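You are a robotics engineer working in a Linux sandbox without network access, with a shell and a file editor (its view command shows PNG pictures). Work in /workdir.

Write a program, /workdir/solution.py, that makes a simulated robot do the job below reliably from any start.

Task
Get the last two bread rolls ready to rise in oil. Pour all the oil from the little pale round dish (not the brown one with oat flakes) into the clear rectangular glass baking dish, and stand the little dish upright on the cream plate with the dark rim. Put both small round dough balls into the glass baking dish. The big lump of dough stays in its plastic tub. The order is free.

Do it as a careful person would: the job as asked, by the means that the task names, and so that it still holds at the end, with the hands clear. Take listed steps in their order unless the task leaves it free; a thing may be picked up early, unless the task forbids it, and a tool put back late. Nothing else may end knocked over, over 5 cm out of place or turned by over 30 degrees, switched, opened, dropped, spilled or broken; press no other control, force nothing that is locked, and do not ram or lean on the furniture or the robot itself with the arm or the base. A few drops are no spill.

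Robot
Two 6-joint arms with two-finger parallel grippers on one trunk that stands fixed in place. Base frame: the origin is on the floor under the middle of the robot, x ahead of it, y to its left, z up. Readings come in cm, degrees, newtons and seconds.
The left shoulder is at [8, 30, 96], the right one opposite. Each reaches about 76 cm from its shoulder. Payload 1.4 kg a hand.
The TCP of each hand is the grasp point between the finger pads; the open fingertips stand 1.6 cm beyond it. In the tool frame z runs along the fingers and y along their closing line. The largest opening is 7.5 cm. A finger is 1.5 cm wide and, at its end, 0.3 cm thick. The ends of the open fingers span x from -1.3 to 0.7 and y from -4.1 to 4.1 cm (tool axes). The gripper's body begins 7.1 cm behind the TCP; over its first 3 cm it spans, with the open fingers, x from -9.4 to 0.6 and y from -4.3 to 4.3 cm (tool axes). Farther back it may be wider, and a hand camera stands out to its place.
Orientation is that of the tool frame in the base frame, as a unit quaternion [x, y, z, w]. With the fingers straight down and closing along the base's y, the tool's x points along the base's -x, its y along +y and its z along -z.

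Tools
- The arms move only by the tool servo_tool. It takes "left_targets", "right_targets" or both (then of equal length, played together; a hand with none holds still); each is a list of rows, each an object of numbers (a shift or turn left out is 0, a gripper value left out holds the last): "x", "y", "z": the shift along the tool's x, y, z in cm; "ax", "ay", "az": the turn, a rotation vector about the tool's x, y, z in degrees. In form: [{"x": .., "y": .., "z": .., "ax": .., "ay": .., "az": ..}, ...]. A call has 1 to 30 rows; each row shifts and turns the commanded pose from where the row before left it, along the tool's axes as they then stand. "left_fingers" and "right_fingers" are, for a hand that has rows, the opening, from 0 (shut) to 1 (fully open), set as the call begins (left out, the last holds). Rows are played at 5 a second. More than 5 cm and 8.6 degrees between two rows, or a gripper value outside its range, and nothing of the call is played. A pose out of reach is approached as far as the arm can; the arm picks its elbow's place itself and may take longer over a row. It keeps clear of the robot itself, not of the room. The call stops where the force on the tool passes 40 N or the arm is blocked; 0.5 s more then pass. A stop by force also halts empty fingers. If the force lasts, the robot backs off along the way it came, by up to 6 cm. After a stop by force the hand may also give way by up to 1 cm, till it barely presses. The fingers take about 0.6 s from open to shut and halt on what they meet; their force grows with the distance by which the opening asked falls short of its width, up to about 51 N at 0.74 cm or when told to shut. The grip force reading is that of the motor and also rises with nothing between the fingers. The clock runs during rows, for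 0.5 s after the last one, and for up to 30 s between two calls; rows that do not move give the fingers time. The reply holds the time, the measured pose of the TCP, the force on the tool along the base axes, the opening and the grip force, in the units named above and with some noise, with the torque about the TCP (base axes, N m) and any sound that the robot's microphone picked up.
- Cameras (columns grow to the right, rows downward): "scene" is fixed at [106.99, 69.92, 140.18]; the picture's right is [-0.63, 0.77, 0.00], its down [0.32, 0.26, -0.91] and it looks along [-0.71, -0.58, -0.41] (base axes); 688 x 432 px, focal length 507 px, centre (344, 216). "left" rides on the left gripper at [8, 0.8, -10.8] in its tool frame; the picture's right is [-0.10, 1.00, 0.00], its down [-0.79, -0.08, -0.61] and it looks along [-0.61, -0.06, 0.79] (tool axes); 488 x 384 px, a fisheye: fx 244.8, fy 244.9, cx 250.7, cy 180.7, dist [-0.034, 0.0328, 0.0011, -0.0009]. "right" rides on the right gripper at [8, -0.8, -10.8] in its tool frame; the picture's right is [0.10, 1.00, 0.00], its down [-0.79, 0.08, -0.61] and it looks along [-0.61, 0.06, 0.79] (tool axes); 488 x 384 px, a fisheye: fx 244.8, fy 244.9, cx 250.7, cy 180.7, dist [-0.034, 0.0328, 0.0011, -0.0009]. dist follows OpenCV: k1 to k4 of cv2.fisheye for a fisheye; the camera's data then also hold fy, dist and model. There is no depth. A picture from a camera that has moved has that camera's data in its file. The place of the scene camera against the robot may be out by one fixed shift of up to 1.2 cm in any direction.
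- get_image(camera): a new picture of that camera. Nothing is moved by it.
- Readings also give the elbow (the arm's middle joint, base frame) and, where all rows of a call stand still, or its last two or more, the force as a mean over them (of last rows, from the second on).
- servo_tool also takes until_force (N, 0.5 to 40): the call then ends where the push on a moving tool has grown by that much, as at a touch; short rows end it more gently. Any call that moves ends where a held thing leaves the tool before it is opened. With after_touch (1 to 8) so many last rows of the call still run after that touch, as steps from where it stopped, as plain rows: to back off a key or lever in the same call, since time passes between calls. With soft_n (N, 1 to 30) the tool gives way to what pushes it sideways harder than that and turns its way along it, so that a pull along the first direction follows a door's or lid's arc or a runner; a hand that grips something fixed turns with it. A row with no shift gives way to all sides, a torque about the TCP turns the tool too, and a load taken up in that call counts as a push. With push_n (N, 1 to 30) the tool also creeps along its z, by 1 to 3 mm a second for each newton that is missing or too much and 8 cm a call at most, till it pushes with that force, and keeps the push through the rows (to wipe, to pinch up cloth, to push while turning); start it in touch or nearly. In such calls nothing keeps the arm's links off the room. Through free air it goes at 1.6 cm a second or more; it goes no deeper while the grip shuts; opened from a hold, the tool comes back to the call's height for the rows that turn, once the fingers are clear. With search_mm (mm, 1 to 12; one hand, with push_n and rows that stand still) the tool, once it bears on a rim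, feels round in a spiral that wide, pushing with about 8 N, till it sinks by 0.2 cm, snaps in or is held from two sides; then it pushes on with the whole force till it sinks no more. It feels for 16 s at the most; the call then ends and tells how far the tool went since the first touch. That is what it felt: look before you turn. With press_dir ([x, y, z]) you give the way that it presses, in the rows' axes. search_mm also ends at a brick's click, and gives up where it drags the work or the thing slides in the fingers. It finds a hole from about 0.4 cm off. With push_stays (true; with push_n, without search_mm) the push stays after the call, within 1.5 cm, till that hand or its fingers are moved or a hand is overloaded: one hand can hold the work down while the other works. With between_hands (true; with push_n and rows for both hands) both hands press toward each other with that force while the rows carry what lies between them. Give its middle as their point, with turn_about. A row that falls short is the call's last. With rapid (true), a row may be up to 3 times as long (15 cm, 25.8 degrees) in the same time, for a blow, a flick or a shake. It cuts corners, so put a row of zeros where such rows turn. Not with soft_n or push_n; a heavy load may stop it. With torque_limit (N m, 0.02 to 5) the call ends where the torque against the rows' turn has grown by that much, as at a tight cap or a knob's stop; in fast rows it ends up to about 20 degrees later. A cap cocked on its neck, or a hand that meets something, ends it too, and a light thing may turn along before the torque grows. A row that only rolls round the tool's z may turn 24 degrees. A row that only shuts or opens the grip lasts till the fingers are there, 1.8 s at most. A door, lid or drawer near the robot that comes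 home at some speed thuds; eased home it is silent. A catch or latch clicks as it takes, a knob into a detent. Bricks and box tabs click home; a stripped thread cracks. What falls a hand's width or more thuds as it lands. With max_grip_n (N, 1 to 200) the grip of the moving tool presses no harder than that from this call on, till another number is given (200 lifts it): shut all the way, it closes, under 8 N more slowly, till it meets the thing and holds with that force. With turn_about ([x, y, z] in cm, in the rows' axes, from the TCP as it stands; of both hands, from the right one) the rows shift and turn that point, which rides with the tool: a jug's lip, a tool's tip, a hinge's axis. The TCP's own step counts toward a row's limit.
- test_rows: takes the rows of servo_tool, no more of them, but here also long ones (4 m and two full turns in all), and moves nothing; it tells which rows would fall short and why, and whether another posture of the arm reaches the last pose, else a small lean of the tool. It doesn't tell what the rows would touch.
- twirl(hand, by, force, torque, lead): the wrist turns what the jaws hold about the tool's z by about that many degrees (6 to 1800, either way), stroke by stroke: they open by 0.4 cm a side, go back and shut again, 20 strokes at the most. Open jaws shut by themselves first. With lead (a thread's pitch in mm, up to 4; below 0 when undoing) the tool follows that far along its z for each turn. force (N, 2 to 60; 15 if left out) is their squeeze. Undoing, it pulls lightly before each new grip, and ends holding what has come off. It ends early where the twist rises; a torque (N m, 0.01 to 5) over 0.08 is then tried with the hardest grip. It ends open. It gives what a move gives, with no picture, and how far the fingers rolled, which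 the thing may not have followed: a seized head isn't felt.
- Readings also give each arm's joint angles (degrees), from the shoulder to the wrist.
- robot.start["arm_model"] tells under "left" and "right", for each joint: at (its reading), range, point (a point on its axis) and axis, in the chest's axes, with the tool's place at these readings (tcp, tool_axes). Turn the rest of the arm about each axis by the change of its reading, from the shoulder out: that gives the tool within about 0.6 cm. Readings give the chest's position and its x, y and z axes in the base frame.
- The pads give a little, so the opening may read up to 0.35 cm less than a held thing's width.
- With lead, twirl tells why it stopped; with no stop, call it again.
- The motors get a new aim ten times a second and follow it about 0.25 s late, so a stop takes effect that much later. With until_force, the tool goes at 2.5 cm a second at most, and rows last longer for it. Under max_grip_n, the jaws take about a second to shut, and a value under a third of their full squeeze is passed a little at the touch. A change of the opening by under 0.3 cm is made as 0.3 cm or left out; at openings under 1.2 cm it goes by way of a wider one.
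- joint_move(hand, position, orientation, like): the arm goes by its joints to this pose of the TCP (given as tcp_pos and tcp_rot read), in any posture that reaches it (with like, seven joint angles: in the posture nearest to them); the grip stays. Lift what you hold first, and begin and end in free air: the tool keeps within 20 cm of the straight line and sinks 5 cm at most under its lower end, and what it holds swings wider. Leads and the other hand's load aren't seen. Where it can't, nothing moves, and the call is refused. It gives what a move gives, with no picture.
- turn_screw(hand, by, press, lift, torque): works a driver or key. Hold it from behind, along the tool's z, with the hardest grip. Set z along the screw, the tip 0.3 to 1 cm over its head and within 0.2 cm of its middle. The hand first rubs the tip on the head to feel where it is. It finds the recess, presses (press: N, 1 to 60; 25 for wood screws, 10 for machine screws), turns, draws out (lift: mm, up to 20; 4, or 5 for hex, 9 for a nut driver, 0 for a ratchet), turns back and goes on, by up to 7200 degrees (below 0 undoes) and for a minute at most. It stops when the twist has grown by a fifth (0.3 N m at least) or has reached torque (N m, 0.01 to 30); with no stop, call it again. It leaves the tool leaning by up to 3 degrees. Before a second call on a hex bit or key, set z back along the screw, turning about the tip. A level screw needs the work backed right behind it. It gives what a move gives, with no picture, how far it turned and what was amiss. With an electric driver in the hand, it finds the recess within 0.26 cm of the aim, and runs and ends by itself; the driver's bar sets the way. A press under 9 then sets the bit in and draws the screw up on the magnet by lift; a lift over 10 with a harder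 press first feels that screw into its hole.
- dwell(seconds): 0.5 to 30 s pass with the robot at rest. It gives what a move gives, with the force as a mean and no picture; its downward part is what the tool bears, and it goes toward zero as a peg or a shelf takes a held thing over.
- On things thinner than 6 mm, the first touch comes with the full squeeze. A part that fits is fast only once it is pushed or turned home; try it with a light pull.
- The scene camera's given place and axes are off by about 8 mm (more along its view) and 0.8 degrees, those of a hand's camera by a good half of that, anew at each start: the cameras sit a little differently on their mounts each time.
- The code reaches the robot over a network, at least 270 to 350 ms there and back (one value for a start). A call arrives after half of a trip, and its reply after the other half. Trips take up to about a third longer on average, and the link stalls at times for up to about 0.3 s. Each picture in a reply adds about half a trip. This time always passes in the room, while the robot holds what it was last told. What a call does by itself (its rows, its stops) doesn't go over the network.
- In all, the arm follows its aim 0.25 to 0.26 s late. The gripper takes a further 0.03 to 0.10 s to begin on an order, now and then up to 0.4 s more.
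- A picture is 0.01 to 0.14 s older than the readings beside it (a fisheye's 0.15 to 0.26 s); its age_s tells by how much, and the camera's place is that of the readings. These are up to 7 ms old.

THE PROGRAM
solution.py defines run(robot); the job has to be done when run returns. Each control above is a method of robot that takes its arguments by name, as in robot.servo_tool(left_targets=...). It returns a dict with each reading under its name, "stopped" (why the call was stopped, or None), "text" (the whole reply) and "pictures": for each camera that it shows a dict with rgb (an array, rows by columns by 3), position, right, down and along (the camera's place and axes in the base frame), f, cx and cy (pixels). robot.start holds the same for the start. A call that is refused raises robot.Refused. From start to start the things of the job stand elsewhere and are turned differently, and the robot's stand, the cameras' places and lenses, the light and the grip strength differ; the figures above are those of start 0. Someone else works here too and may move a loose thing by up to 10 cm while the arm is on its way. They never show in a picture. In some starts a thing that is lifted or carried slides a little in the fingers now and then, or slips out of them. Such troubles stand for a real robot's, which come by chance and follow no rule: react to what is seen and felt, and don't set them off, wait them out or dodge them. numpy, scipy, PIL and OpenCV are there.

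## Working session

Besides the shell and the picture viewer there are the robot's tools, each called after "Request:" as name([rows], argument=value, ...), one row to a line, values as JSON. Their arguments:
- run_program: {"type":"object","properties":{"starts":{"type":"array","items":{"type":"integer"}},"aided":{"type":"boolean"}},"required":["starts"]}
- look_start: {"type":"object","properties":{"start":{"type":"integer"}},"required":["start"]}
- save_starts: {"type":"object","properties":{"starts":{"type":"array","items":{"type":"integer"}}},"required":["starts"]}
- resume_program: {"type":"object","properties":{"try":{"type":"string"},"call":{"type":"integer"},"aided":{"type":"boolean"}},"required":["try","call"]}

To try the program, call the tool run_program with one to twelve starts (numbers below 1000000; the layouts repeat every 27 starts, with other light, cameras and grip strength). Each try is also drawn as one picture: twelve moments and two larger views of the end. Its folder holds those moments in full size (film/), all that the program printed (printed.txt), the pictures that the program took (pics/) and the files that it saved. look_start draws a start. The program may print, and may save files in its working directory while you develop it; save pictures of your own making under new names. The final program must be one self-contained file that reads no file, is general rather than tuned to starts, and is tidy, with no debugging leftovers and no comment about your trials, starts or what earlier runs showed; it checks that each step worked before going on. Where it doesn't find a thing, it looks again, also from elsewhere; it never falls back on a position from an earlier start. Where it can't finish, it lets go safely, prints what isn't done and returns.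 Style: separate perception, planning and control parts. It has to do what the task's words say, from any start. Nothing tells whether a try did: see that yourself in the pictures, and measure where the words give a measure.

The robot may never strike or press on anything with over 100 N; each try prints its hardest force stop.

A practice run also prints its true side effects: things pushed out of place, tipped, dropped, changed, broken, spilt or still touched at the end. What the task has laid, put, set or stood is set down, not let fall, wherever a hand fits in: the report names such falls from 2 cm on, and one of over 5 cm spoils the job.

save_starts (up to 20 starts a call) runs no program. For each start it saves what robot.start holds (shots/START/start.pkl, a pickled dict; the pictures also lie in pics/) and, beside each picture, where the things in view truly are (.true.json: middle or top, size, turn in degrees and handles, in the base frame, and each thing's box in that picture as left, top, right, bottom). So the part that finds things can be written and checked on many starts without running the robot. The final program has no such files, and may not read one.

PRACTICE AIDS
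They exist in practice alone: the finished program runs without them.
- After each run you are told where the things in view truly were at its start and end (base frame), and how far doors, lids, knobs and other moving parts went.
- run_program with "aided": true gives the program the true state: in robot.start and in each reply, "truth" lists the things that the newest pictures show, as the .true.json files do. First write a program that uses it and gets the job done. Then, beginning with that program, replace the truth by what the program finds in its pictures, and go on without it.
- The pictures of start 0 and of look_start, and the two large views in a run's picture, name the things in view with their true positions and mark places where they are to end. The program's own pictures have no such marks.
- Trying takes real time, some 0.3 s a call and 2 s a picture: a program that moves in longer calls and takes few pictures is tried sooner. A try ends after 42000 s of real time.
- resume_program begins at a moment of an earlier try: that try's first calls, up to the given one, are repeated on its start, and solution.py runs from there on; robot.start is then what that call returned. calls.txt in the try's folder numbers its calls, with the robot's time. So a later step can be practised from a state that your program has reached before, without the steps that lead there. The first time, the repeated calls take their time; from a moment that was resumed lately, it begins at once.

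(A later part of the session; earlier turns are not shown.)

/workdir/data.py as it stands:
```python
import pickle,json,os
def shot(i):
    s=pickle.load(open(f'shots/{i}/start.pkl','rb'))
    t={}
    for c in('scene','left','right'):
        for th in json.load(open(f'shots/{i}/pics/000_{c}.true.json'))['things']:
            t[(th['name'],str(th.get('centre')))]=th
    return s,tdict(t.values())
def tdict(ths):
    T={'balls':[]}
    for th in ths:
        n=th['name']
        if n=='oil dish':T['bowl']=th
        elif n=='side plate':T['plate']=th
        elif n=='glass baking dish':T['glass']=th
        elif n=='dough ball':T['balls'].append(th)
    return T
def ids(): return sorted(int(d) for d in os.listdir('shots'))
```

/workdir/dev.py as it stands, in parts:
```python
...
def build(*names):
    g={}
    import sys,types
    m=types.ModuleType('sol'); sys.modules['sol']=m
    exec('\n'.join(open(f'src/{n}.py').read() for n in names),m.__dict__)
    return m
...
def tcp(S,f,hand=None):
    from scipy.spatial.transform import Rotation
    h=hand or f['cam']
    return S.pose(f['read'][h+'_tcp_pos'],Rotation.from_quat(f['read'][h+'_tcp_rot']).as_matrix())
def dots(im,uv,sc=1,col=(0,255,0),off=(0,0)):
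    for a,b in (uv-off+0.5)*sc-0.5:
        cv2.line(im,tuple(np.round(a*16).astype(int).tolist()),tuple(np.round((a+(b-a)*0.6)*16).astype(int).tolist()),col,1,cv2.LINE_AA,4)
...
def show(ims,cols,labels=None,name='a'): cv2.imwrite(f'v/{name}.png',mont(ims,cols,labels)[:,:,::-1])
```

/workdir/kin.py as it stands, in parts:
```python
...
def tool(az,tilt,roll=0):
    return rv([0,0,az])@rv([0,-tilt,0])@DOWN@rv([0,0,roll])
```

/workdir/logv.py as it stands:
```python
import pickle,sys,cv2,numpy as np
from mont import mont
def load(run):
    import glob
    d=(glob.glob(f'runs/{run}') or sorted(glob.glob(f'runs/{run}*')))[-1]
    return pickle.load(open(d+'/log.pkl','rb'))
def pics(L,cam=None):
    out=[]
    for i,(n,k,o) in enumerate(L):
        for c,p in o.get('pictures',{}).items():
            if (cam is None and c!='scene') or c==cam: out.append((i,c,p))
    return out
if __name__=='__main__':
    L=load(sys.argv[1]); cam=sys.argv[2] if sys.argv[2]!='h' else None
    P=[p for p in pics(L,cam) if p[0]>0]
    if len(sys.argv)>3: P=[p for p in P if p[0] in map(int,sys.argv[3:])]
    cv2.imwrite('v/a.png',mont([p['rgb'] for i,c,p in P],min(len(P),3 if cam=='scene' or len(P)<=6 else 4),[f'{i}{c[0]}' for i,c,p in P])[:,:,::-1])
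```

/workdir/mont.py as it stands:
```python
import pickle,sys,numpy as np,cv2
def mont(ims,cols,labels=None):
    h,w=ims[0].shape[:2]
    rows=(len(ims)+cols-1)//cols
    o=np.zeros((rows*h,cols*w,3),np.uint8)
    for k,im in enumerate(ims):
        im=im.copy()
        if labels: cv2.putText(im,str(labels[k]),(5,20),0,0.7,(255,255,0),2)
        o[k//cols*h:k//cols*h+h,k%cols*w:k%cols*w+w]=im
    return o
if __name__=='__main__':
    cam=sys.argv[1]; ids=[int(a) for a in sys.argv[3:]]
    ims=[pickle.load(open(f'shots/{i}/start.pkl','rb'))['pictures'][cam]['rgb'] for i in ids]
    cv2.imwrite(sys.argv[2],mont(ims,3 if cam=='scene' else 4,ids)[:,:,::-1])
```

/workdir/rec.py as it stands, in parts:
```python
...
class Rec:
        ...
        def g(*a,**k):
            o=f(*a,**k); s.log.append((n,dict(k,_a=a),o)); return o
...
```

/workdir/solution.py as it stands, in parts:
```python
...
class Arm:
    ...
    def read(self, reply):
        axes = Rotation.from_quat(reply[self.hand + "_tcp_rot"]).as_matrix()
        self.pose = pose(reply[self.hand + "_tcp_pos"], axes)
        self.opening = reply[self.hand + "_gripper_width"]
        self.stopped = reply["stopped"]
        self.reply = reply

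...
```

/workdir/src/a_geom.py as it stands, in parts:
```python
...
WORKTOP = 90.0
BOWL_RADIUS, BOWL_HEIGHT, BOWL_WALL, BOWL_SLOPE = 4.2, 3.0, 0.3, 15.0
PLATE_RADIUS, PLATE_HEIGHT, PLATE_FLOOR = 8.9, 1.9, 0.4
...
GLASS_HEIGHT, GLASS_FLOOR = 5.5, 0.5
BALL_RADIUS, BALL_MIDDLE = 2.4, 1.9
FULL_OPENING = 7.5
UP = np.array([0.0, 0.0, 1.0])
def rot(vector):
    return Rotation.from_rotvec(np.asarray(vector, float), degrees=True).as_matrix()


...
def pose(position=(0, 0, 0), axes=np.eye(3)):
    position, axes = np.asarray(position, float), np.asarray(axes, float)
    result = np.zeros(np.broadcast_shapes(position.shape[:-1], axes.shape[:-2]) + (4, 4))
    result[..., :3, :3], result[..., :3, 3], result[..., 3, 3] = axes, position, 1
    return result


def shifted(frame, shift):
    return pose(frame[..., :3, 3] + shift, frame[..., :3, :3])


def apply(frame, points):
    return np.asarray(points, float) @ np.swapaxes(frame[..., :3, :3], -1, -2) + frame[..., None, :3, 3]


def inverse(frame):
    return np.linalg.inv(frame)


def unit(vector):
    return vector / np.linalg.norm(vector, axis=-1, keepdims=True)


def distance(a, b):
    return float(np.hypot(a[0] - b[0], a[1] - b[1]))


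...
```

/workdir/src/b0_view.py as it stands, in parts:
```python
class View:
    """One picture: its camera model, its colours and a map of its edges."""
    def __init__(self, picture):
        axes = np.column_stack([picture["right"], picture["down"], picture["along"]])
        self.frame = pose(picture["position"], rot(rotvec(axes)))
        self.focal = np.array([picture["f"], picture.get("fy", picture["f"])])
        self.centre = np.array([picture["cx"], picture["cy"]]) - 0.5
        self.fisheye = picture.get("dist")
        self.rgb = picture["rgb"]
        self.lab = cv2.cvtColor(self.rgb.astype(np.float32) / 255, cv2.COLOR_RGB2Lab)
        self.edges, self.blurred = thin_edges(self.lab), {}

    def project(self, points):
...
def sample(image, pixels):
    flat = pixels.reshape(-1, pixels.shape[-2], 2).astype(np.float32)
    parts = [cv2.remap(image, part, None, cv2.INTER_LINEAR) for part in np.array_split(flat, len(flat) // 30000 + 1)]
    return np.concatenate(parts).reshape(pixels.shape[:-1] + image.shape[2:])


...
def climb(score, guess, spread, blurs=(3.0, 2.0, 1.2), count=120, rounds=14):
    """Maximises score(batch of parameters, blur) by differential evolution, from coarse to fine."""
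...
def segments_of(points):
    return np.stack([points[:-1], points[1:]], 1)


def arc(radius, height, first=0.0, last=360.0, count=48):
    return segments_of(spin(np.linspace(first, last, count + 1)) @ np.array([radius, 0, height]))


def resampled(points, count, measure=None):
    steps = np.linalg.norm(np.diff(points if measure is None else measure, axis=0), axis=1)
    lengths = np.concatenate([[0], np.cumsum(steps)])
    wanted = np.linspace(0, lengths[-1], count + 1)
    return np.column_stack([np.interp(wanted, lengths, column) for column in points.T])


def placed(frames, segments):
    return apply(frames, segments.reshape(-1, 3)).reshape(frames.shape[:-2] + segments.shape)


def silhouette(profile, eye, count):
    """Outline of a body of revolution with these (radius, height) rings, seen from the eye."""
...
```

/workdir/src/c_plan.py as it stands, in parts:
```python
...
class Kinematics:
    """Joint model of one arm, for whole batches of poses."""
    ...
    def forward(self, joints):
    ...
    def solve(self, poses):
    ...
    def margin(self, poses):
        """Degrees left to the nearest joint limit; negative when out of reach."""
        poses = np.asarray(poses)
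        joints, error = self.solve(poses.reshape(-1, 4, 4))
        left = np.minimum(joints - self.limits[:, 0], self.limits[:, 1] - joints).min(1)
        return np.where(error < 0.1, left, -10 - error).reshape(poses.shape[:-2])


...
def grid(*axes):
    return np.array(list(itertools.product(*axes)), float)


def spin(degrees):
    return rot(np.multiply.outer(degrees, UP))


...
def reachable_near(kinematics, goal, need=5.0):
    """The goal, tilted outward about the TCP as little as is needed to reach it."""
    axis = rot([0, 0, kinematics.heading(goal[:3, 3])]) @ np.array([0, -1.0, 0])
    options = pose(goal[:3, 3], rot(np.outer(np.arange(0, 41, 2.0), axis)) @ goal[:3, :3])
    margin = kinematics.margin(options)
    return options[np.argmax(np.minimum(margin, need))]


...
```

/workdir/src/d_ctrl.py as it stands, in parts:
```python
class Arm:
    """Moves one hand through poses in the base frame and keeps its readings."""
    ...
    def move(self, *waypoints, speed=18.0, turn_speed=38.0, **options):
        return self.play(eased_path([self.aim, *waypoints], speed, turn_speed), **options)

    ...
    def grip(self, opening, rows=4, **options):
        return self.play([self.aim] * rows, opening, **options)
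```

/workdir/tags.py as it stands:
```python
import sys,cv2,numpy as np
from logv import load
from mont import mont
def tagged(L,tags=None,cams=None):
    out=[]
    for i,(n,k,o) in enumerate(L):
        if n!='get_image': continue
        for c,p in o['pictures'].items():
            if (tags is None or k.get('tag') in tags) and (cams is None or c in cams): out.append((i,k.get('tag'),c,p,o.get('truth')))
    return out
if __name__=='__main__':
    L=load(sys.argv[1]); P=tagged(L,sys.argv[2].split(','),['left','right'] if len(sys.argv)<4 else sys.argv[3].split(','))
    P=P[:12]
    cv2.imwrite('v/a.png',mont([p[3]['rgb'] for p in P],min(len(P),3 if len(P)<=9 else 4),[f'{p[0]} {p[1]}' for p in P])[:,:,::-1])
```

```bash
cd /workdir && cat > exp_grip.py <<'E'
import numpy as np
np.set_printoptions(precision=2, suppress=True, linewidth=200)
from scipy.spatial.transform import Rotation
def run(robot):
    s=robot.start; R=Rotation.from_quat(s['left_tcp_rot']).as_matrix()
    def row(v): 
        v=R.T@np.array(v,float); return dict(x=v[0],y=v[1],z=v[2])
    def say(n,r): print('%s t%.1f w%.2f F%.1f z%.1f'%(n,r['time_s'],r['left_gripper_width'],r['left_grasp_force'],r['left_tcp_pos'][2])); return r
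    def look(r):
        o=robot.get_image(camera='left'); p=np.array(r['left_tcp_pos'])
        t=min([t for t in o['truth'] if t['name']=='dough ball'],key=lambda t:np.linalg.norm(t['centre']-p))
        c=np.array(t['corners']); print('   ball',t['centre']-p,'top',round(t['top_z']-t['centre'][2],1),'extent',np.ptp(c@R,axis=0))
    say('start',s)
    #VARIANT
E
python3 - <<'E'
s=open('/workdir/exp_grip.py').read()
s=s.replace('#VARIANT','''r=say('grip',robot.servo_tool(left_targets=[{}],left_fingers=3.0/7.5,max_grip_n=1.5))
    r=say('lift',robot.servo_tool(left_targets=[row([0,0,0.8])]*10)); look(r)
    for k in range(8): r=say('wait',robot.dwell(seconds=1.5))
    look(r)''')
open('/workdir/solution.py','w').write(s)
E
python3 - <<'E'
import sys; sys.path.insert(0,'/workdir')
import os; os.chdir('/workdir')
from dev import *
for d in sorted(glob.glob('runs/007*')):
    L=pickle.load(open(d+'/log.pkl','rb')); t=0; out=[]
    for i,(n,k,o) in enumerate(L):
        if n=='servo_tool':
            if abs(k.get('left_fingers',0)-4/7.5)<1e-3: out.append((i,round(o['time_s']-t,1)))
            t=o['time_s']
    print(d,out)
E
```

```text
runs/007_start0 [(56, 2.3), (75, 2.2)]
runs/007_start10 [(60, 2.5), (79, 2.8)]
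runs/007_start14 [(57, 2.5), (76, 2.3)]
runs/007_start17 [(59, 2.3), (79, 7.0)]
runs/007_start19 [(58, 2.5), (77, 2.4)]
runs/007_start2 [(60, 2.4), (78, 2.7)]
runs/007_start22 [(59, 2.3), (79, 2.3), (100, 2.3)]
runs/007_start3 [(55, 3.6), (74, 7.1), (95, 3.5), (113, 2.5), (131, 2.4)]
```

Request:
resume_program(try="007_start3", call=72, aided=true)

```text
start 3: the program ran to its end; ended at 153 s after 12 calls; force stops 1, the hardest at 40 N; side effects: dough ball is still touched; picture: runs/008_start3/film.png
truly, at the start (base frame, cm): oil dish middle [36.1, -14.0, 91.5], turned 47.0 degrees; glass baking dish middle [46.2, 20.5, 92.7], turned 177.0 degrees; side plate middle [57.0, -5.0, 90.9], turned -90.0 degrees; dough ball middle [55.9, 41.1, 91.5]; glass dish top [46.2, 20.5, 90.5], turned 177.0 degrees; dough ball middle [43.0, 40.9, 91.5]; right bench cupboard drawer middle [55.0, -30.0, 77.9], slid to 0.0 (shut 0.0, open 47.5); middle bench cupboard drawer middle [55.0, 30.0, 77.9], slid to 0.0 (shut 0.0, open 47.5)
truly, at the end (base frame, cm): oil dish middle [56.8, -4.9, 91.9], turned 37.0 degrees; glass baking dish middle [46.2, 20.5, 92.7], turned 177.0 degrees; side plate middle [57.0, -5.0, 90.9], turned -90.0 degrees; dough ball middle [57.9, 41.0, 92.7]; glass dish top [46.2, 20.5, 90.5], turned 177.0 degrees; dough ball middle [41.6, 21.1, 92.0]; middle bench cupboard drawer middle [55.0, 30.0, 77.9], slid to 0.0 (shut 0.0, open 47.5); terry towel middle [83.1, 26.2, 90.3], its own corners [[72.1, 58.8, 90.7], [68.5, -1.0, 90.5], [95.4, -5.3, 90.6], [99.1, 54.4, 90.3]], 100% lying open; plastic dough tub middle [86.8, 43.3, 96.3], turned 163.0 degrees; kitchen scale tare button middle [61.7, 78.6, 91.9], slid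 to -0.0 (shut 0.0, open 0.2)
truly, parts that move: right bench cupboard drawer slides from 0 (shut) to 475 (open) mm: 0 at the start, 0 to 0 on the way, 0 at the end; middle bench cupboard drawer slides from 0 (shut) to 475 (open) mm: 0 at the start, 0 to 0 on the way, 0 at the end; kitchen scale tare button slides from 0 (shut) to 2 (open) mm: -0 at the start, -0 to -0 on the way, -0 at the end
start t129.4 w6.59 F0.0 z92.2
grip t132.0 w4.25 F1.2 z92.5
lift t134.3 w3.86 F1.3 z98.8
   ball [-0.93 -0.78 -4.95] top 1.9 extent [4.36 3.31 2.21]
wait t136.3 w3.48 F2.2 z94.9
wait t138.6 w3.48 F1.3 z94.3
wait t140.9 w3.47 F0.6 z94.3
wait t143.3 w3.47 F1.3 z94.4
wait t145.7 w3.47 F1.1 z94.4
wait t148.0 w3.47 F1.4 z94.4
wait t150.3 w3.47 F1.0 z94.4
wait t152.7 w3.47 F1.2 z94.4
   ball [-0.1 -0.6 -1.7] top 2.0 extent [4.53 2.84 2.08]
```

```bash
cd /workdir && ls runs/008_start3 runs/008_start3/pics | head -30; tail -14 runs/008_start3/calls.txt; python3 - <<'E'
import cv2,glob
from mont import mont
fs=sorted(glob.glob('runs/008_start3/pics/*left.png'))[-3:]
print(fs)
cv2.imwrite('v/a.png',mont([cv2.imread(f) for f in fs],3))
E
```

```text
runs/008_start3:
calls.txt
film
film.png
pics
printed.txt
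solution.py

runs/008_start3/pics:
096_left.json
096_left.png
107_left.json
107_left.png
71 127.0 s get_image
72 129.4 s servo_tool
73 132.0 s servo_tool
74 134.3 s servo_tool
75 134.6 s get_image
76 136.3 s dwell
77 138.6 s dwell
78 140.9 s dwell
79 143.3 s dwell
80 145.7 s dwell
81 148.0 s dwell
82 150.3 s dwell
83 152.7 s dwell
84 153.0 s get_image
['runs/008_start3/pics/096_left.png', 'runs/008_start3/pics/107_left.png']
```

View /workdir/v/a.png

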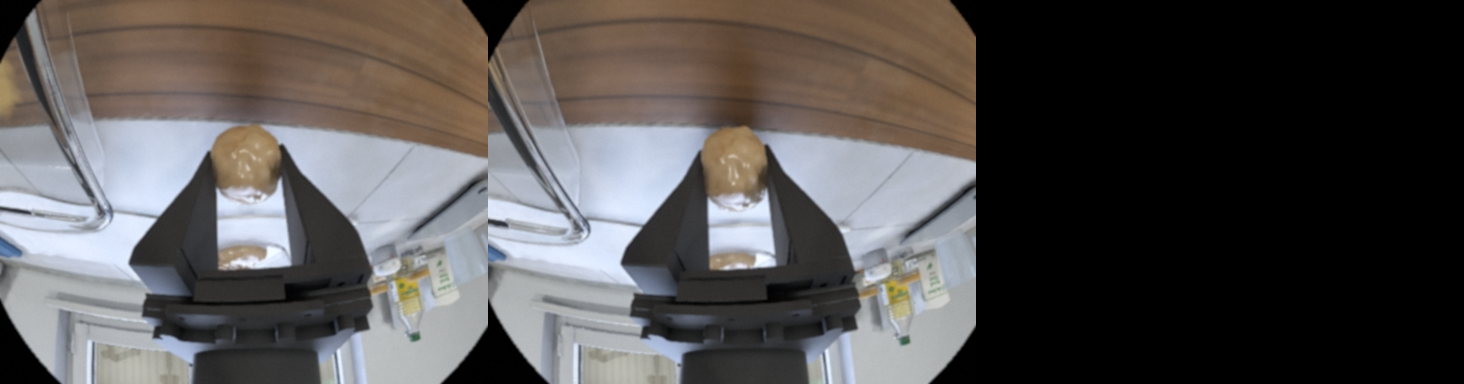

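```bash
cd /workdir && python3 - <<'E'
s=open('/workdir/exp_grip.py').read()
s=s.replace("r['left_tcp_pos'][2])); return r","r['left_tcp_pos'][2]),r['left_wrist_force'],r['stopped']); return r")
open('/workdir/exp_grip.py','w').write(s)
s=s.replace('#VARIANT','''r=say('grip',robot.servo_tool(left_targets=[{}],left_fingers=3.0/7.5,max_grip_n=1.5))
    r=say('lift',robot.servo_tool(left_targets=[row([0,0,0.8])]*10)); print(r['text']); look(r)
    for k in range(2): r=say('wait',robot.dwell(seconds=1.5))
    look(r)''')
open('/workdir/solution.py','w').write(s)
E
```

```text
(no output)
```

Request:
resume_program(try="007_start3", call=72, aided=true)

```text
start 3: the program ran to its end; ended at 139 s after 6 calls; force stops 1, the hardest at 40 N; side effects: dough ball is still touched; picture: runs/009_start3/film.png
truly, at the start (base frame, cm): oil dish middle [36.1, -14.0, 91.5], turned 47.0 degrees; glass baking dish middle [46.2, 20.5, 92.7], turned 177.0 degrees; side plate middle [57.0, -5.0, 90.9], turned -90.0 degrees; dough ball middle [55.9, 41.1, 91.5]; glass dish top [46.2, 20.5, 90.5], turned 177.0 degrees; dough ball middle [43.0, 40.9, 91.5]; right bench cupboard drawer middle [55.0, -30.0, 77.9], slid to 0.0 (shut 0.0, open 47.5); middle bench cupboard drawer middle [55.0, 30.0, 77.9], slid to 0.0 (shut 0.0, open 47.5)
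truly, at the end (base frame, cm): oil dish middle [56.8, -4.9, 91.9], turned 37.0 degrees; glass baking dish middle [46.2, 20.5, 92.7], turned 177.0 degrees; side plate middle [57.0, -5.0, 90.9], turned -90.0 degrees; dough ball middle [57.6, 41.0, 93.7]; glass dish top [46.2, 20.5, 90.5], turned 177.0 degrees; dough ball middle [41.6, 21.1, 92.0]; middle bench cupboard drawer middle [55.0, 30.0, 77.9], slid to 0.0 (shut 0.0, open 47.5); plastic dough tub middle [86.8, 43.3, 96.3], turned 163.0 degrees; terry towel middle [83.1, 26.2, 90.3], its own corners [[72.1, 58.8, 90.7], [68.5, -1.0, 90.5], [95.4, -5.3, 90.6], [99.1, 54.4, 90.3]], 100% lying open; kitchen scale tare button middle [61.7, 78.6, 91.9], slid to -0.0 (shut 0.0, open 0.2)
truly, parts that move: right bench cupboard drawer slides from 0 (shut) to 475 (open) mm: 0 at the start, 0 to 0 on the way, 0 at the end; middle bench cupboard drawer slides from 0 (shut) to 475 (open) mm: 0 at the start, 0 to 0 on the way, 0 at the end; kitchen scale tare button slides from 0 (shut) to 2 (open) mm: -0 at the start, -0 to -0 on the way, -0 at the end
start t129.4 w6.59 F0.0 z92.2 [13.0, 3.4, 4.5] None
grip t132.0 w4.25 F1.2 z92.5 [-5.9, -1.0, -0.6] None
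lift t134.2 w3.86 F1.3 z98.6 [-8.7, -2.9, -6.1] None
time_s: 134.2
left_tcp_pos: [58.13, 41.67, 98.6]
left_tcp_rot: [-0.108, 0.967, 0.025, 0.231]
left_wrist_force: [-8.7, -2.9, -6.1]
left_moment: [0.18, -0.95, 0.0]
left_gripper_width: 3.86
left_grasp_force: 1.3
left_joint angles: [-12.7, 55.8, 0.0, 21.8, 75.5, 89.9, 0.1]
left_elbow: [29.2, 35.2, 110.79]
left hand out of reach, approached as far as the arm can: row 7 (row 7: joint 4 at its end (1 is at the shoulder); short by 0.7 cm and 0.0 degrees)
right_tcp_pos: [27.98, -46.11, 111.8]
right_tcp_rot: [0.036, 0.972, -0.046, 0.229]
right_wrist_force: [0.3, -0.1, 0.6]
right_moment: [-0.01, 0.01, -0.03]
right_gripper_width: 7.47
right_grasp_force: 0.0
right_joint angles: [-38.1, -6.6, 0.0, 79.1, 82.7, 79.0, -31.4]
right_elbow: [5.19, -29.39, 122.21]
left joints allow a turn about the tool's z of: [120.0, -120.0]
chest position: [-0.01, 0.0, 96.01]
chest axes: [[1.0, 0.0, 0.0], [0.0, 1.0, 0.0], [0.0, 0.0, 1.0]]
   ball [-0.93 -0.77 -4.8 ] top 1.9 extent [4.36 3.31 2.21]
wait t136.3 w3.48 F2.1 z94.4 [2.3, -0.2, -3.2] stopped (left hand): the force on the tool passed its limit at 40 N (the readings are from after the stop); the commanded pose is now the measured one
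wait t138.7 w3.48 F1.3 z95.4 [7.6, 1.6, 1.9] None
   ball [-0.26 -0.56 -1.68] top 1.9 extent [4.52 2.93 1.95]
```

```bash
cd /workdir && python3 - <<'E'
from dev import *
S=build('a_geom','c_plan','b0_view')
L=pickle.load(open('runs/007_start3/log.pkl','rb'))
K=S.Kinematics(L[0][2],'left'); print(K.limits.T, L[0][2]['arm_model']['left']['range'])
for i in (68,70,72,74,75): print(i,L[i][2]['left_tcp_pos'],L[i][2]['left_joint angles'],L[i][2]['left_elbow'])
f={'read':L[72][2],'cam':'left'}; T=tcp(S,f)
P=S.shifted(T,np.outer(np.arange(0,10.1,1.6),S.UP)); j,e=K.solve(P); print(np.c_[P[:,2,3],j,e,K.margin(P)])
print(K.forward(np.array([[-12.7,55.8,21.8,75.5,89.9,0.1]]))[0])
E
```

```text
[[-148.  -88.   20.  -88.    2. -118.]
 [ 173.  118.  175.   88.  178.  118.]] [[-148.0, 173.0], [-88.0, 118.0], [0.0, 0.0], [2.0, 175.0], [-88.0, 88.0], [2.0, 178.0], [-118.0, 118.0]]
68 [55.83, 40.71, 101.92] [-12.2, 46.9, 0.0, 30.4, 75.4, 89.5, -0.3] [26.82, 34.48, 114.11]
70 [56.23, 40.96, 97.0] [-12.3, 54.4, 0.0, 27.0, 77.3, 89.8, -0.3] [28.89, 35.0, 111.4]
72 [55.57, 41.08, 92.2] [-12.6, 49.7, 0.0, 46.6, 64.7, 89.9, -0.1] [27.59, 34.81, 113.11]
74 [55.5, 41.21, 92.4] [-12.7, 49.2, 0.0, 47.0, 64.6, 90.3, 0.0] [27.51, 34.79, 113.2]
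75 [55.72, 41.15, 100.4] [-12.6, 45.7, 0.0, 36.1, 72.0, 90.0, -0.1] [26.4, 34.6, 114.39]
[[ 92.2  -12.64  49.7   46.62  64.69  89.84  -0.14   0.    23.31]
 [ 93.8  -12.64  50.88  40.78  69.35  89.84  -0.14   0.    18.65]
 [ 95.4  -12.64  53.18  32.75  75.08  89.84  -0.14   0.    12.75]
 [ 97.   -12.64  60.44  15.    85.86  89.84  -0.14   0.23 -10.23]
 [ 98.6  -12.64  61.19  15.    89.36  89.84  -0.14   3.4  -13.4 ]
 [100.2  -12.64  61.89  15.    93.    89.84  -0.14   6.51 -16.51]
 [101.8  -12.64  61.94  15.    93.    89.84  -0.14   7.8  -17.8 ]]
[[[-0.87 -0.22  0.44 58.11]
  [-0.2   0.98  0.1  41.7 ]
  [-0.45 -0.   -0.89 98.55]
  [ 0.    0.    0.    1.  ]]]
```

```bash
cd /workdir && cat > exp_grip2.py <<'E'


np.set_printoptions(precision=2, suppress=True, linewidth=200)
def run(robot):
    import io, contextlib
    A=Arm(robot,'left'); out=[]
    def say(n):
        r=A.reply; out.append('%s t%.1f w%.2f F%.1f z%.1f %s'%(n,r['time_s'],r['left_gripper_width'],r['left_grasp_force'],r['left_tcp_pos'][2],r['stopped'] or ''))
    def look():
        o=robot.get_image(camera='left'); p=A.pose[:3,3]; R=A.pose[:3,:3]
        t=min([t for t in o['truth'] if t['name']=='dough ball'],key=lambda t:np.linalg.norm(t['centre']-p))
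        out.append('   ball in tool %s top %.1f'%((t['centre']-p)@R,t['top_z']-t['centre'][2]))
    with contextlib.redirect_stdout(io.StringIO()):
        P=A.pose; say('start'); look()
        A.grip(STOP,1,max_grip_n=FORCE); say('grip')
        A.grip(None,3); say('grip')
        up=reachable_near(A.kinematics,shifted(P,8*UP),12)
        A.move(up,speed=8); say('lift'); look()
        A.move(shifted(up,[-4,-12,0])); say('carry'); look()
        A.move(up); say('carry')
        A.read(robot.dwell(seconds=5)); say('wait'); look()
        A.move(shifted(P,0.3*UP),speed=8); A.grip(6.5,1); A.move(up); say('left'); look()
    print('\n'.join(out))
E
(cat src/a_geom.py src/c_plan.py src/d_ctrl.py exp_grip2.py; echo "STOP,FORCE=3.3,1.0") > solution.py; grep -n . runs/007_start22/calls.txt | sed -n '76,80p'; grep -n . runs/007_start0/calls.txt | sed -n '72,76p'
```

```text
76:76 131.0 s servo_tool
77:77 132.2 s servo_tool
78:78 132.6 s get_image
79:79 134.5 s servo_tool
80:80 137.1 s servo_tool
72:72 130.5 s servo_tool
73:73 132.0 s servo_tool
74:74 132.3 s get_image
75:75 134.2 s servo_tool
76:76 137.1 s servo_tool
```

Request:
resume_program(try="007_start3", call=72, aided=true)

```text
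start 3: the program ran to its end; ended at 156 s after 14 calls; force stops 0; side effects: none; picture: runs/010_start3/film.png
truly, at the start (base frame, cm): oil dish middle [36.1, -14.0, 91.5], turned 47.0 degrees; glass baking dish middle [46.2, 20.5, 92.7], turned 177.0 degrees; side plate middle [57.0, -5.0, 90.9], turned -90.0 degrees; dough ball middle [55.9, 41.1, 91.5]; glass dish top [46.2, 20.5, 90.5], turned 177.0 degrees; dough ball middle [43.0, 40.9, 91.5]; right bench cupboard drawer middle [55.0, -30.0, 77.9], slid to 0.0 (shut 0.0, open 47.5); middle bench cupboard drawer middle [55.0, 30.0, 77.9], slid to 0.0 (shut 0.0, open 47.5)
truly, at the end (base frame, cm): oil dish middle [56.8, -4.9, 91.9], turned 37.0 degrees; glass baking dish middle [46.2, 20.5, 92.7], turned 177.0 degrees; side plate middle [57.0, -5.0, 90.9], turned -90.0 degrees; dough ball middle [55.6, 40.6, 91.6]; glass dish top [46.2, 20.5, 90.5], turned 177.0 degrees; dough ball middle [41.6, 21.1, 92.0]; middle bench cupboard drawer middle [55.0, 30.0, 77.9], slid to 0.0 (shut 0.0, open 47.5); plastic dough tub middle [86.8, 43.3, 96.3], turned 163.0 degrees; terry towel middle [83.1, 26.2, 90.3], its own corners [[72.1, 58.8, 90.7], [68.5, -1.0, 90.5], [95.4, -5.3, 90.6], [99.1, 54.4, 90.3]], 100% lying open; kitchen scale tare button middle [61.7, 78.6, 91.9], slid to -0.0 (shut 0.0, open 0.2)
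truly, parts that move: right bench cupboard drawer slides from 0 (shut) to 475 (open) mm: 0 at the start, 0 to 0 on the way, 0 at the end; middle bench cupboard drawer slides from 0 (shut) to 475 (open) mm: 0 at the start, 0 to 0 on the way, 0 at the end; kitchen scale tare button slides from 0 (shut) to 2 (open) mm: -0 at the start, -0 to -0 on the way, -0 at the end
start t129.4 w6.59 F0.0 z92.2 
   ball in tool [-0.1  -0.07  0.75] top 1.9
grip t132.5 w4.52 F0.9 z92.4 
grip t134.5 w4.15 F0.8 z92.4 
lift t137.1 w4.13 F1.2 z100.4 
   ball in tool [ 0.28 -0.44  1.18] top 1.9
carry t139.9 w4.13 F0.8 z99.9 
   ball in tool [-0.21  0.24  1.3 ] top 1.9
carry t142.7 w4.13 F0.2 z100.2 
wait t148.6 w4.13 F0.8 z100.4 
   ball in tool [ 0.21 -0.51  1.29] top 1.9
left t154.9 w6.54 F0.0 z100.2 
   ball in tool [ 3.42 -0.5   7.92] top 1.8
```

Request:
resume_program(try="007_start22", call=77, aided=true)

```text
start 22: the program ran to its end; ended at 158 s after 14 calls; force stops 0; side effects: none; picture: runs/011_start22/film.png
truly, at the start (base frame, cm): oil dish middle [44.1, -7.0, 91.5], turned 20.0 degrees; glass baking dish middle [50.3, 23.2, 92.7], turned 4.0 degrees; side plate middle [62.0, -5.0, 90.9], turned -90.0 degrees; dough ball middle [60.9, 41.1, 91.5]; glass dish top [50.3, 23.2, 90.5], turned 4.0 degrees; dough ball middle [48.0, 40.9, 91.5]; right bench cupboard drawer middle [60.0, -30.0, 77.9], slid to 0.0 (shut 0.0, open 47.5)
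truly, at the end (base frame, cm): oil dish middle [61.5, -6.5, 91.9], turned 1.0 degrees; glass baking dish middle [50.3, 23.2, 92.7], turned 4.0 degrees; side plate middle [61.9, -5.6, 90.9], turned -88.0 degrees; dough ball middle [58.3, 43.5, 91.6]; glass dish top [50.3, 23.2, 90.5], turned 4.0 degrees; dough ball middle [43.4, 19.4, 92.0]; middle bench cupboard drawer middle [60.0, 30.0, 77.9], slid to 0.0 (shut 0.0, open 47.5); plastic dough tub middle [91.8, 43.3, 96.3], turned 163.0 degrees; bread dough middle [92.1, 42.0, 92.1]; terry towel middle [88.1, 26.2, 90.3], its own corners [[77.1, 58.8, 90.7], [73.5, -1.0, 90.5], [100.4, -5.3, 90.6], [104.1, 54.4, 90.3]], 100% lying open
truly, parts that move: right bench cupboard drawer slides from 0 (shut) to 475 (open) mm: 0 at the start, 0 to 0 on the way, 0 at the end; middle bench cupboard drawer slides from 0 (shut) to 475 (open) mm: 0 at the start, 0 to 0 on the way, 0 at the end
start t132.2 w6.61 F0.1 z92.8 
   ball in tool [ 0.44 -0.19  1.4 ] top 1.9
grip t135.1 w4.41 F0.8 z92.4 
grip t136.6 w4.03 F0.7 z92.4 
lift t139.8 w3.64 F0.9 z99.9 
   ball in tool [0.25 0.12 1.54] top 1.9
carry t142.9 w3.25 F1.0 z99.3 stopped in row 7 (left hand): the held thing left the tool; the commanded pose is now the measured one
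   ball in tool [1.3  0.09 1.69] top 2.6
carry t145.6 w3.25 F0.7 z100.8 
wait t151.3 w3.22 F0.2 z100.8 
   ball in tool [ 8.7  -1.76  3.78] top 2.0
left t157.5 w6.54 F0.1 z100.9 
   ball in tool [ 8.75 -1.87  3.86] top 2.0
```

```bash
cd /workdir && cat > src/b1_find.py <<'E'


BOWL_PROFILE = np.array([[BOWL_RADIUS, 0], [4.0, -1], [3.35, -2], [2.72, -2.6], [2.2, -BOWL_HEIGHT]])
BALL_PROFILE = np.array([[BALL_RADIUS * np.cos(a), BALL_MIDDLE * np.sin(a)] for a in np.linspace(-1.4, 1.4, 15)])


def mirrored(quarter, count):
    segments = segments_of(resampled(np.pad(quarter, ((0, 0), (0, 1))), count))
    return np.concatenate([segments * [x, y, 1] for x in (-1, 1) for y in (-1, 1)])


def glass_outline(eye=None):
    rim = np.array([[16.1, 0], [16.1, 7.3], [15.6, 9.1], [14.3, 10.4], [12.5, 10.9], [0, 10.9]])
    flange = np.array([[19.7, 0], [19.5, 4], [18.6, 7.5], [17.2, 10], [15.2, 11.4], [12.5, 11.8], [0, 11.8]])
    return np.concatenate([mirrored(rim, 12), mirrored(flange, 14)])


def bowl_outline(eye):
    toward = np.degrees(np.arctan2(eye[1], eye[0]))
    return np.concatenate([silhouette(BOWL_PROFILE, eye, 56), arc(BOWL_RADIUS - BOWL_WALL, 0, toward - 70, toward + 70, 20)])


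def plate_outline(eye=None):
    return np.concatenate([arc(8.15, 0), arc(PLATE_RADIUS, 0, count=24)])


def ball_outline(eye):
    return silhouette(BALL_PROFILE, eye, 40)


@dataclass(frozen=True)
class Shape:
    """What a thing's edges look like, and how it may vary."""
    name: str
    height: float
    outline: object
    rough: object
    step: float
    least_match: float
    turn: float = 0.0
    size: float = 0.0


GLASS = Shape("glass dish", GLASS_HEIGHT - 0.2, glass_outline, glass_outline()[::2], 1.5, 0.5, turn=4.0)
BOWL = Shape("oil dish", BOWL_HEIGHT, bowl_outline, arc(BOWL_RADIUS - 0.1, 0, count=24), 0.5, 0.5)
PLATE = Shape("plate", PLATE_HEIGHT - 0.1, plate_outline, arc(8.4, 0, count=32), 0.7, 0.5)
BALL = Shape("dough ball", BALL_MIDDLE, ball_outline, arc(BALL_RADIUS, 0, count=16) * [0.88, 1, 1], 0.5, 0.5, size=0.04)


@dataclass
class Sighting:
    place: np.ndarray
    frame: np.ndarray
    size: float
    match: float


def candidates(view, shape, area, count, lift=0.0):
    """The best few places (x, y, turn) for the shape on a grid over the area."""
    (x0, y0), (x1, y1) = area
    places = grid(np.arange(x0, x1, shape.step), np.arange(y0, y1, shape.step), [WORKTOP + shape.height + lift])
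    pixels = view.project(places)
    places = places[np.all((pixels > 0) & (pixels < view.rgb.shape[1::-1]), 1)]
    if len(places) == 0:
        return []
    turns = np.arange(-90, 90, 7.5) if shape.turn else [0.0]
    toward = unit(view.frame[:3, 3] - places)
    across = unit(np.cross(UP, toward))
    facing = np.stack([np.cross(across, toward), across, toward], -1)
    blur = float(np.clip(np.round(0.7 * shape.step * view.focal[0] / np.median(np.linalg.norm(view.frame[:3, 3] - places, axis=1))), 2, 4))
    scores = np.array([view.match(placed(pose(places, facing if shape is BALL else spin(turn)), shape.rough), blur).mean(1)
                       for turn in turns])
    best_turn, scores, found = np.take(turns, scores.argmax(0)), scores.max(0), []
    while len(found) < count and scores.max() > 0.25:
        best = np.argmax(scores)
        found.append(np.array([*places[best, :2], best_turn[best]]))
        scores[np.linalg.norm(places - places[best], axis=1) < 3.0] = 0
    return found


def refine(view, shape, guess, lift=0.0):
    """Fits the shape near the guess, together with the error in a hand camera's height and tilt."""
    slack = np.array([shape.size, 0.6, 3.0, 3.0]) * [1, *[view.tool is not None] * 3]
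    pivot = view.frame[:3, 3] if view.tool is None else view.tool[:3, 3]

    def frames(values):
        error = pose(pivot + np.outer(values[:, 4], UP), rot(np.pad(values[:, 5:], ((0, 0), (0, 1))))) @ pose(-pivot)
        return error @ pose(np.column_stack([values[:, :2], np.full(len(values), WORKTOP + shape.height + lift)]), spin(values[:, 2]))

    def score(values, blur):
        sized = frames(values) * np.append(np.repeat(1 + values[:, 3:4], 3, 1), np.ones((len(values), 1)), 1)[:, None]
        return view.match(placed(sized, outline), blur).mean(1) - 0.004 * np.square(values[:, 3:] / (slack + 1e-6)).sum(1)

    values, spread = np.array([*guess, 0, 0, 0, 0]), np.array([0.8, 0.8, shape.turn, *slack])
    for blurs in ((3.0, 2.0), (1.2,)):
        outline = shape.outline((inverse(frames(values[None])[0]) @ view.frame)[:3, 3])
        values, match = climb(score, values, spread, blurs, 80 if view.tool is not None else 40)
        spread = spread / 4
    return Sighting(values[:3], frames(values[None])[0], 1 + values[3], match)
E
python3 - <<'E'
s=open('/workdir/src/b0_view.py').read()
s=s.replace("        self.rgb = picture[\"rgb\"]\n","        self.tool = None\n        self.rgb = picture[\"rgb\"]\n")
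open('/workdir/src/b0_view.py','w').write(s)
s=open('/workdir/src/a_geom.py').read()
s=s.replace("BALL_RADIUS, BALL_MIDDLE = 2.4, 1.9","BALL_RADIUS, BALL_MIDDLE = 2.45, 1.75")
open('/workdir/src/a_geom.py','w').write(s)
E
cat > ev_scene.py <<'E'
from dev import *
import time
S=build('a_geom','c_plan','b0_view','b1_find')
AREA=((28,-45),(80,65))
def colour(V,s,shape):
    pts=np.concatenate([S.arc(r,0,count=8)[:,0] for r in (0.5,1.0,1.4)])
    c=S.sample(V.lab,V.project(S.apply(s.frame,pts))[None])[0]
    m=np.median(c,0); return np.array([m[0],np.hypot(m[1],m[2]),np.degrees(np.arctan2(m[2],m[1])),c[:,0].std()])
R={}
for i in range(40):
    s,T=shot(i); V=S.View(s['pictures']['scene']); line='%2d'%i
    for nm,shape in (('glass',S.GLASS),('plate',S.PLATE),('bowl',S.BOWL),('balls',S.BALL)):
        t0=time.time()
        ss=sorted([S.refine(V,shape,c) for c in S.candidates(V,shape,AREA if nm!='glass' else ((35,-30),(75,55)),5)],key=lambda s:-s.match)
        dt=time.time()-t0
        tr=[np.array(t['centre'][:2]) for t in (T[nm] if nm=='balls' else [T[nm]] if nm in T else [])]
        good=[[s for s in ss if S.distance(s.place,t)<4] for t in tr]; bad=[s for s in ss if all(S.distance(s.place,t)>=4 for t in tr)]
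        line+=' | %s '%nm+' '.join('%.2f(%4.1f %4.1f)'%(g[0].match,*(g[0].place[:2]-t)) if g else 'MISSING' for g,t in zip(good,tr))+' x%.2f'%(bad[0].match if bad else 0)
        R.setdefault(nm,[]).extend([[*(g[0].place[:2]-t),g[0].match,g[0].size,dt,*colour(V,g[0],shape),*t] for g,t in zip(good,tr) if g])
    print(line,flush=True)
for k,v in R.items(): v=np.array(v); print(k,'mean',v.mean(0),'\n   sd',v.std(0),'\n   min',v.min(0),'\n   max',v.max(0))
E
time python3 ev_scene.py
```

```text
 0 | glass 0.73(-0.3 -0.2) x0.40 | plate 0.86( 0.3  0.1) x0.36 | bowl 0.73( 0.0 -0.4) x0.70 | balls 0.84( 0.0 -0.1) 0.76(-0.0 -0.0) x0.50
 1 | glass 0.72( 0.4 -2.7) x0.41 | plate MISSING x0.66 | bowl MISSING x0.67 | balls 0.70(-0.3 -0.9) 0.67(-0.9 -1.0) x0.47
 2 | glass 0.62(-1.6 -1.4) x0.00 | plate 0.78(-2.5 -2.6) x0.40 | bowl MISSING x0.62 | balls 0.78(-1.6 -0.5) 0.76(-2.1 -0.3) x0.52
 3 | glass 0.72(-0.6 -0.1) x0.34 | plate 0.92(-0.4 -0.3) x0.44 | bowl 0.84(-0.9 -0.3) x0.50 | balls 0.80( 0.2 -0.5) 0.72(-0.1 -0.0) x0.52
 4 | glass 0.61(-3.4  1.3) x0.00 | plate MISSING x0.54 | bowl MISSING x0.54 | balls MISSING MISSING x0.70
 5 | glass 0.71( 0.7 -3.9) x0.45 | plate MISSING x0.75 | bowl MISSING x0.58 | balls 0.72( 0.1 -2.3) 0.68(-0.7 -2.7) x0.54
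 6 | glass 0.69( 0.9  0.1) x0.48 | plate 0.68( 1.0  0.4) x0.45 | bowl 0.60( 0.5 -0.3) x0.45 | balls 0.75( 1.1  1.0) 0.65( 0.8  1.1) x0.49
 7 | glass 0.82( 0.7 -0.7) x0.41 | plate 0.89( 1.2 -0.5) x0.47 | bowl 0.82( 0.9 -0.6) x0.43 | balls 0.78( 1.6 -0.6) 0.72( 1.7 -0.4) x0.53
 8 | glass 0.80(-0.8 -0.2) x0.00 | plate 0.88(-0.4 -0.6) x0.38 | bowl 0.68(-0.7 -0.4) x0.41 | balls MISSING 0.58(-1.0  0.0) x0.53
 9 | glass 0.69( 1.3 -0.3) x0.47 | plate 0.81( 1.1 -0.3) x0.39 | bowl 0.68( 1.8 -0.3) x0.34 | balls 0.55( 1.8 -0.9) 0.57( 2.0 -0.9) x0.48
10 | glass 0.74(-1.0  0.3) x0.34 | plate 0.85(-0.6  0.6) x0.39 | bowl 0.88(-0.7  0.4) x0.38 | balls 0.82(-0.5  0.1) 0.79(-0.6  0.4) x0.54
11 | glass 0.72(-0.7  0.2) x0.32 | plate 0.86(-0.8 -0.1) x0.55 | bowl 0.72(-2.0 -0.3) x0.40 | balls 0.69(-0.1  0.5) 0.68(-0.6  0.9) x0.51
12 | glass 0.70(-1.7  0.3) x0.31 | plate 0.92(-1.3  0.3) x0.36 | bowl 0.83(-1.8 -0.1) x0.40 | balls 0.82(-1.2  0.2) 0.77(-1.3  0.4) x0.53
13 | glass 0.68(-1.9 -0.2) x0.32 | plate 0.89(-1.7 -0.8) x0.37 | bowl 0.73(-2.2 -0.9) x0.44 | balls 0.66(-2.5 -0.1) 0.69(-2.8 -0.0) x0.46
14 | glass 0.70( 0.3 -0.4) x0.33 | plate 0.80( 0.3  0.7) x0.37 | bowl 0.71( 0.6  0.5) x0.44 | balls 0.81( 0.5 -0.1) 0.68( 0.3 -0.3) x0.55
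15 | glass 0.73( 1.5  1.9) x0.36 | plate 0.77( 0.9  2.1) x0.36 | bowl 0.77( 2.1  2.5) x0.44 | balls 0.76( 0.2  1.5) 0.69( 0.6  1.6) x0.53
16 | glass 0.54(-0.7 -2.8) x0.00 | plate MISSING x0.62 | bowl MISSING x0.61 | balls 0.77(-1.8 -1.8) 0.80(-2.4 -1.7) x0.54
17 | glass 0.72(-1.0  0.4) x0.00 | plate 0.92(-0.9  0.9) x0.37 | bowl 0.86(-1.3  0.3) x0.45 | balls 0.86(-0.8  0.8) 0.77(-1.1  0.9) x0.60
18 | glass 0.72(-0.9  0.6) x0.47 | plate 0.92(-0.6  0.3) x0.41 | bowl 0.64(-0.6  0.2) x0.44 | balls 0.66(-0.3  0.2) 0.66(-0.6  0.5) x0.47
19 | glass 0.74( 1.7  0.5) x0.34 | plate 0.78( 0.3  1.0) x0.44 | bowl 0.87( 1.1  0.9) x0.42 | balls 0.78( 1.5 -0.3) 0.82( 1.9 -0.1) x0.58
20 | glass 0.74(-0.6 -0.0) x0.39 | plate 0.90(-0.5 -0.2) x0.37 | bowl 0.80(-1.1 -0.3) x0.45 | balls 0.84( 0.6  0.3) 0.78( 0.6  0.7) x0.49
21 | glass 0.62( 0.7  0.2) x0.37 | plate 0.85(-0.0  0.8) x0.37 | bowl 0.73( 0.7  1.1) x0.39 | balls 0.83( 0.7  0.2) 0.79( 1.0  0.4) x0.54
22 | glass 0.68( 0.3 -1.9) x0.37 | plate 0.86( 0.7 -1.6) x0.41 | bowl 0.84( 0.9 -1.9) x0.48 | balls 0.64(-0.2 -1.5) MISSING x0.53
23 | glass 0.72(-0.4 -1.9) x0.40 | plate 0.90(-0.4 -2.1) x0.32 | bowl 0.69(-0.9 -1.7) x0.39 | balls 0.57( 0.0 -3.0) 0.52(-0.1 -2.7) x0.51
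24 | glass 0.78( 1.6  0.4) x0.34 | plate 0.91( 1.5  0.1) x0.36 | bowl 0.77( 1.3  0.3) x0.45 | balls MISSING MISSING x0.53
25 | glass 0.68(-0.8 -1.1) x0.45 | plate 0.76(-1.1 -1.1) x0.38 | bowl 0.67(-1.8 -1.6) x0.42 | balls 0.60(-0.8 -0.7) 0.81(-0.6 -0.5) x0.51
26 | glass 0.74(-0.4 -0.7) x0.43 | plate 0.82(-0.3 -0.9) x0.44 | bowl 0.67(-0.8 -1.4) x0.45 | balls 0.79( 0.3 -0.4) 0.80( 0.3 -0.3) x0.51
27 | glass 0.60( 0.2 -1.0) x0.44 | plate 0.71( 0.1 -2.4) x0.37 | bowl 0.61(-1.7 -2.9) x0.69 | balls 0.79( 0.1  0.3) 0.67(-0.8  0.2) x0.52
28 | glass 0.74(-1.1  1.4) x0.34 | plate 0.89(-0.8  1.1) x0.46 | bowl 0.79(-1.0  1.2) x0.40 | balls 0.71(-1.1  1.3) 0.64(-1.3  1.4) x0.51
29 | glass 0.76(-0.0  1.0) x0.44 | plate 0.86( 0.4  1.9) x0.38 | bowl 0.66( 0.6  1.7) x0.40 | balls 0.77( 0.4  1.2) 0.76( 0.5  1.4) x0.55
30 | glass 0.82( 0.2  0.4) x0.27 | plate 0.82( 1.0  0.6) x0.48 | bowl 0.66( 1.0  0.5) x0.37 | balls 0.65( 1.0  0.5) 0.51( 0.7  0.6) x0.44
31 | glass 0.74(-1.0  0.6) x0.30 | plate 0.86(-0.7 -0.3) x0.48 | bowl 0.82(-1.8 -0.5) x0.41 | balls 0.75(-0.1  0.4) 0.72(-0.4  0.7) x0.52
32 | glass 0.78(-1.9  1.2) x0.37 | plate 0.90(-2.0  0.9) x0.40 | bowl 0.81(-2.4  0.9) x0.46 | balls 0.82(-0.9  0.9) 0.76(-1.0  1.3) x0.48
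33 | glass 0.64(-0.7  1.2) x0.33 | plate 0.90(-0.7  0.9) x0.34 | bowl 0.76(-1.3  0.8) x0.48 | balls 0.80( 0.2  1.0) 0.75(-0.2  1.4) x0.58
34 | glass 0.82( 1.9 -0.1) x0.30 | plate 0.88( 2.6 -0.0) x0.51 | bowl 0.77( 2.5 -0.4) x0.46 | balls 0.71( 2.4 -0.3) 0.69( 2.3 -0.3) x0.48
35 | glass 0.72(-1.7 -1.0) x0.42 | plate 0.72(-2.6 -2.3) x0.43 | bowl MISSING x0.65 | balls 0.77(-1.2 -0.2) 0.65(-1.9 -0.2) x0.49
36 | glass 0.79(-0.8  0.7) x0.36 | plate 0.90(-0.7  0.6) x0.39 | bowl 0.86(-1.1  0.5) x0.45 | balls 0.80( 0.0  0.8) 0.70( 0.1  1.1) x0.54
37 | glass 0.55(-0.4  0.3) x0.36 | plate 0.86(-0.7  1.2) x0.31 | bowl 0.78(-0.4  0.7) x0.38 | balls 0.81(-0.1  0.7) 0.70(-0.1  1.0) x0.54
38 | glass 0.77(-2.4 -1.2) x0.41 | plate 0.86(-0.9 -1.4) x0.45 | bowl 0.80(-0.8 -1.9) x0.43 | balls 0.75(-2.3 -1.2) 0.65(-2.5 -1.2) x0.54
39 | glass 0.79( 1.2  1.8) x0.31 | plate 0.86( 0.7  1.0) x0.49 | bowl 0.78(-0.0  1.1) x0.48 | balls 0.74( 1.9  1.3) 0.68( 1.8  1.7) x0.55
glass mean [-0.33 -0.18  0.71  1.    0.81 44.87 13.65 70.75  2.82 53.74 21.09] 
   sd [1.18 1.23 0.07 0.   0.04 7.41 5.11 7.08 3.16 3.37 6.09] 
   min [-3.44 -3.92  0.54  1.    0.7  31.83  6.11 56.97  0.66 46.2   2.7 ] 
   max [ 1.91  1.85  0.82  1.    0.9  61.66 26.92 83.25 20.58 63.8  30.  ]
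plate mean [-0.24 -0.06  0.85  1.    0.3  66.55  1.8  32.17  0.82 61.72 -4.72] 
   sd [ 1.09  1.15  0.06  0.    0.03  9.82  1.76 97.47  0.68  3.52  5.89] 
   min [  -2.57   -2.59    0.68    1.      0.25   52.28    0.   -160.63    0.13   57.    -20.  ] 
   max [  2.62   2.1    0.92   1.     0.36 100.     9.88 169.63   3.36  72.     5.  ]
bowl mean [-0.34 -0.07  0.75  1.    0.39 48.5   3.85  9.53  3.59 42.83 -7.76] 
   sd [  1.28   1.12   0.08   0.     0.04   5.29   0.95 138.91   1.23   4.26   6.55] 
   min [  -2.36   -2.87    0.6     1.      0.33   35.1     1.45 -178.05    1.16   36.1   -18.4 ] 
   max [  2.46   2.53   0.88   1.     0.48  59.53   5.75 178.04   6.56  53.9    9.3 ]
balls mean [-0.13  0.03  0.73  1.03  0.25 53.63 13.24 73.77  5.53 54.25 41.47] 
   sd [1.18 1.03 0.08 0.06 0.02 5.25 3.03 4.94 1.71 7.37 5.88] 
   min [-2.81 -2.97  0.51  0.88  0.21 41.62  6.26 61.23  2.13 43.   25.9 ] 
   max [ 2.36  1.67  0.86  1.14  0.3  64.1  22.48 88.49  8.85 70.9  51.1 ]
real	1m13.265s
user	1m10.186s
sys	0m2.707s
```

```bash
cd /workdir && python3 - <<'E'
from dev import *
S=build('a_geom','c_plan','b0_view','b1_find')
ims=[];lab=[]
for i in (4,5,16,24,8,0):
    s,T=shot(i); V=S.View(s['pictures']['scene']); im=V.rgb.copy()
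    for nm,shape in (('glass',S.GLASS),('plate',S.PLATE),('bowl',S.BOWL),('balls',S.BALL)):
        for t in (T[nm] if nm=='balls' else [T[nm]]):
            fr=S.pose([*t['centre'][:2],90+shape.height],S.spin(t.get('yaw',0.)))
            dots(im,V.project(S.placed(fr,shape.outline((S.inverse(fr)@V.frame)[:3,3]))),1,(255,0,0))
    ims.append(im);lab.append('%d %s'%(i,V.frame[:3,3].round()))
show(ims,3,lab)
print(np.array([shot(i)[0]['pictures']['scene']['position'] for i in range(40)]).round().tolist())
E
```

```text
[[107.0, 70.0, 140.0], [69.0, 96.0, 125.0], [76.0, 91.0, 136.0], [110.0, -29.0, 145.0], [129.0, 1.0, 127.0], [78.0, 93.0, 125.0], [92.0, 84.0, 128.0], [123.0, 27.0, 137.0], [115.0, -98.0, 160.0], [100.0, -72.0, 139.0], [127.0, 29.0, 143.0], [130.0, 22.0, 130.0], [123.0, 32.0, 142.0], [106.0, -53.0, 143.0], [92.0, 124.0, 150.0], [129.0, 8.0, 139.0], [75.0, 89.0, 144.0], [115.0, 58.0, 146.0], [121.0, -46.0, 130.0], [126.0, 1.0, 142.0], [114.0, 54.0, 143.0], [104.0, 72.0, 140.0], [127.0, -15.0, 142.0], [108.0, -55.0, 140.0], [84.0, -69.0, 145.0], [118.0, 57.0, 129.0], [107.0, 70.0, 133.0], [99.0, 78.0, 135.0], [116.0, -44.0, 143.0], [103.0, 78.0, 134.0], [122.0, 24.0, 125.0], [125.0, 16.0, 140.0], [126.0, 39.0, 147.0], [123.0, 46.0, 141.0], [129.0, 9.0, 127.0], [98.0, 76.0, 128.0], [122.0, 44.0, 144.0], [48.0, 82.0, 139.0], [130.0, -1.0, 136.0], [130.0, -0.0, 134.0]]
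```

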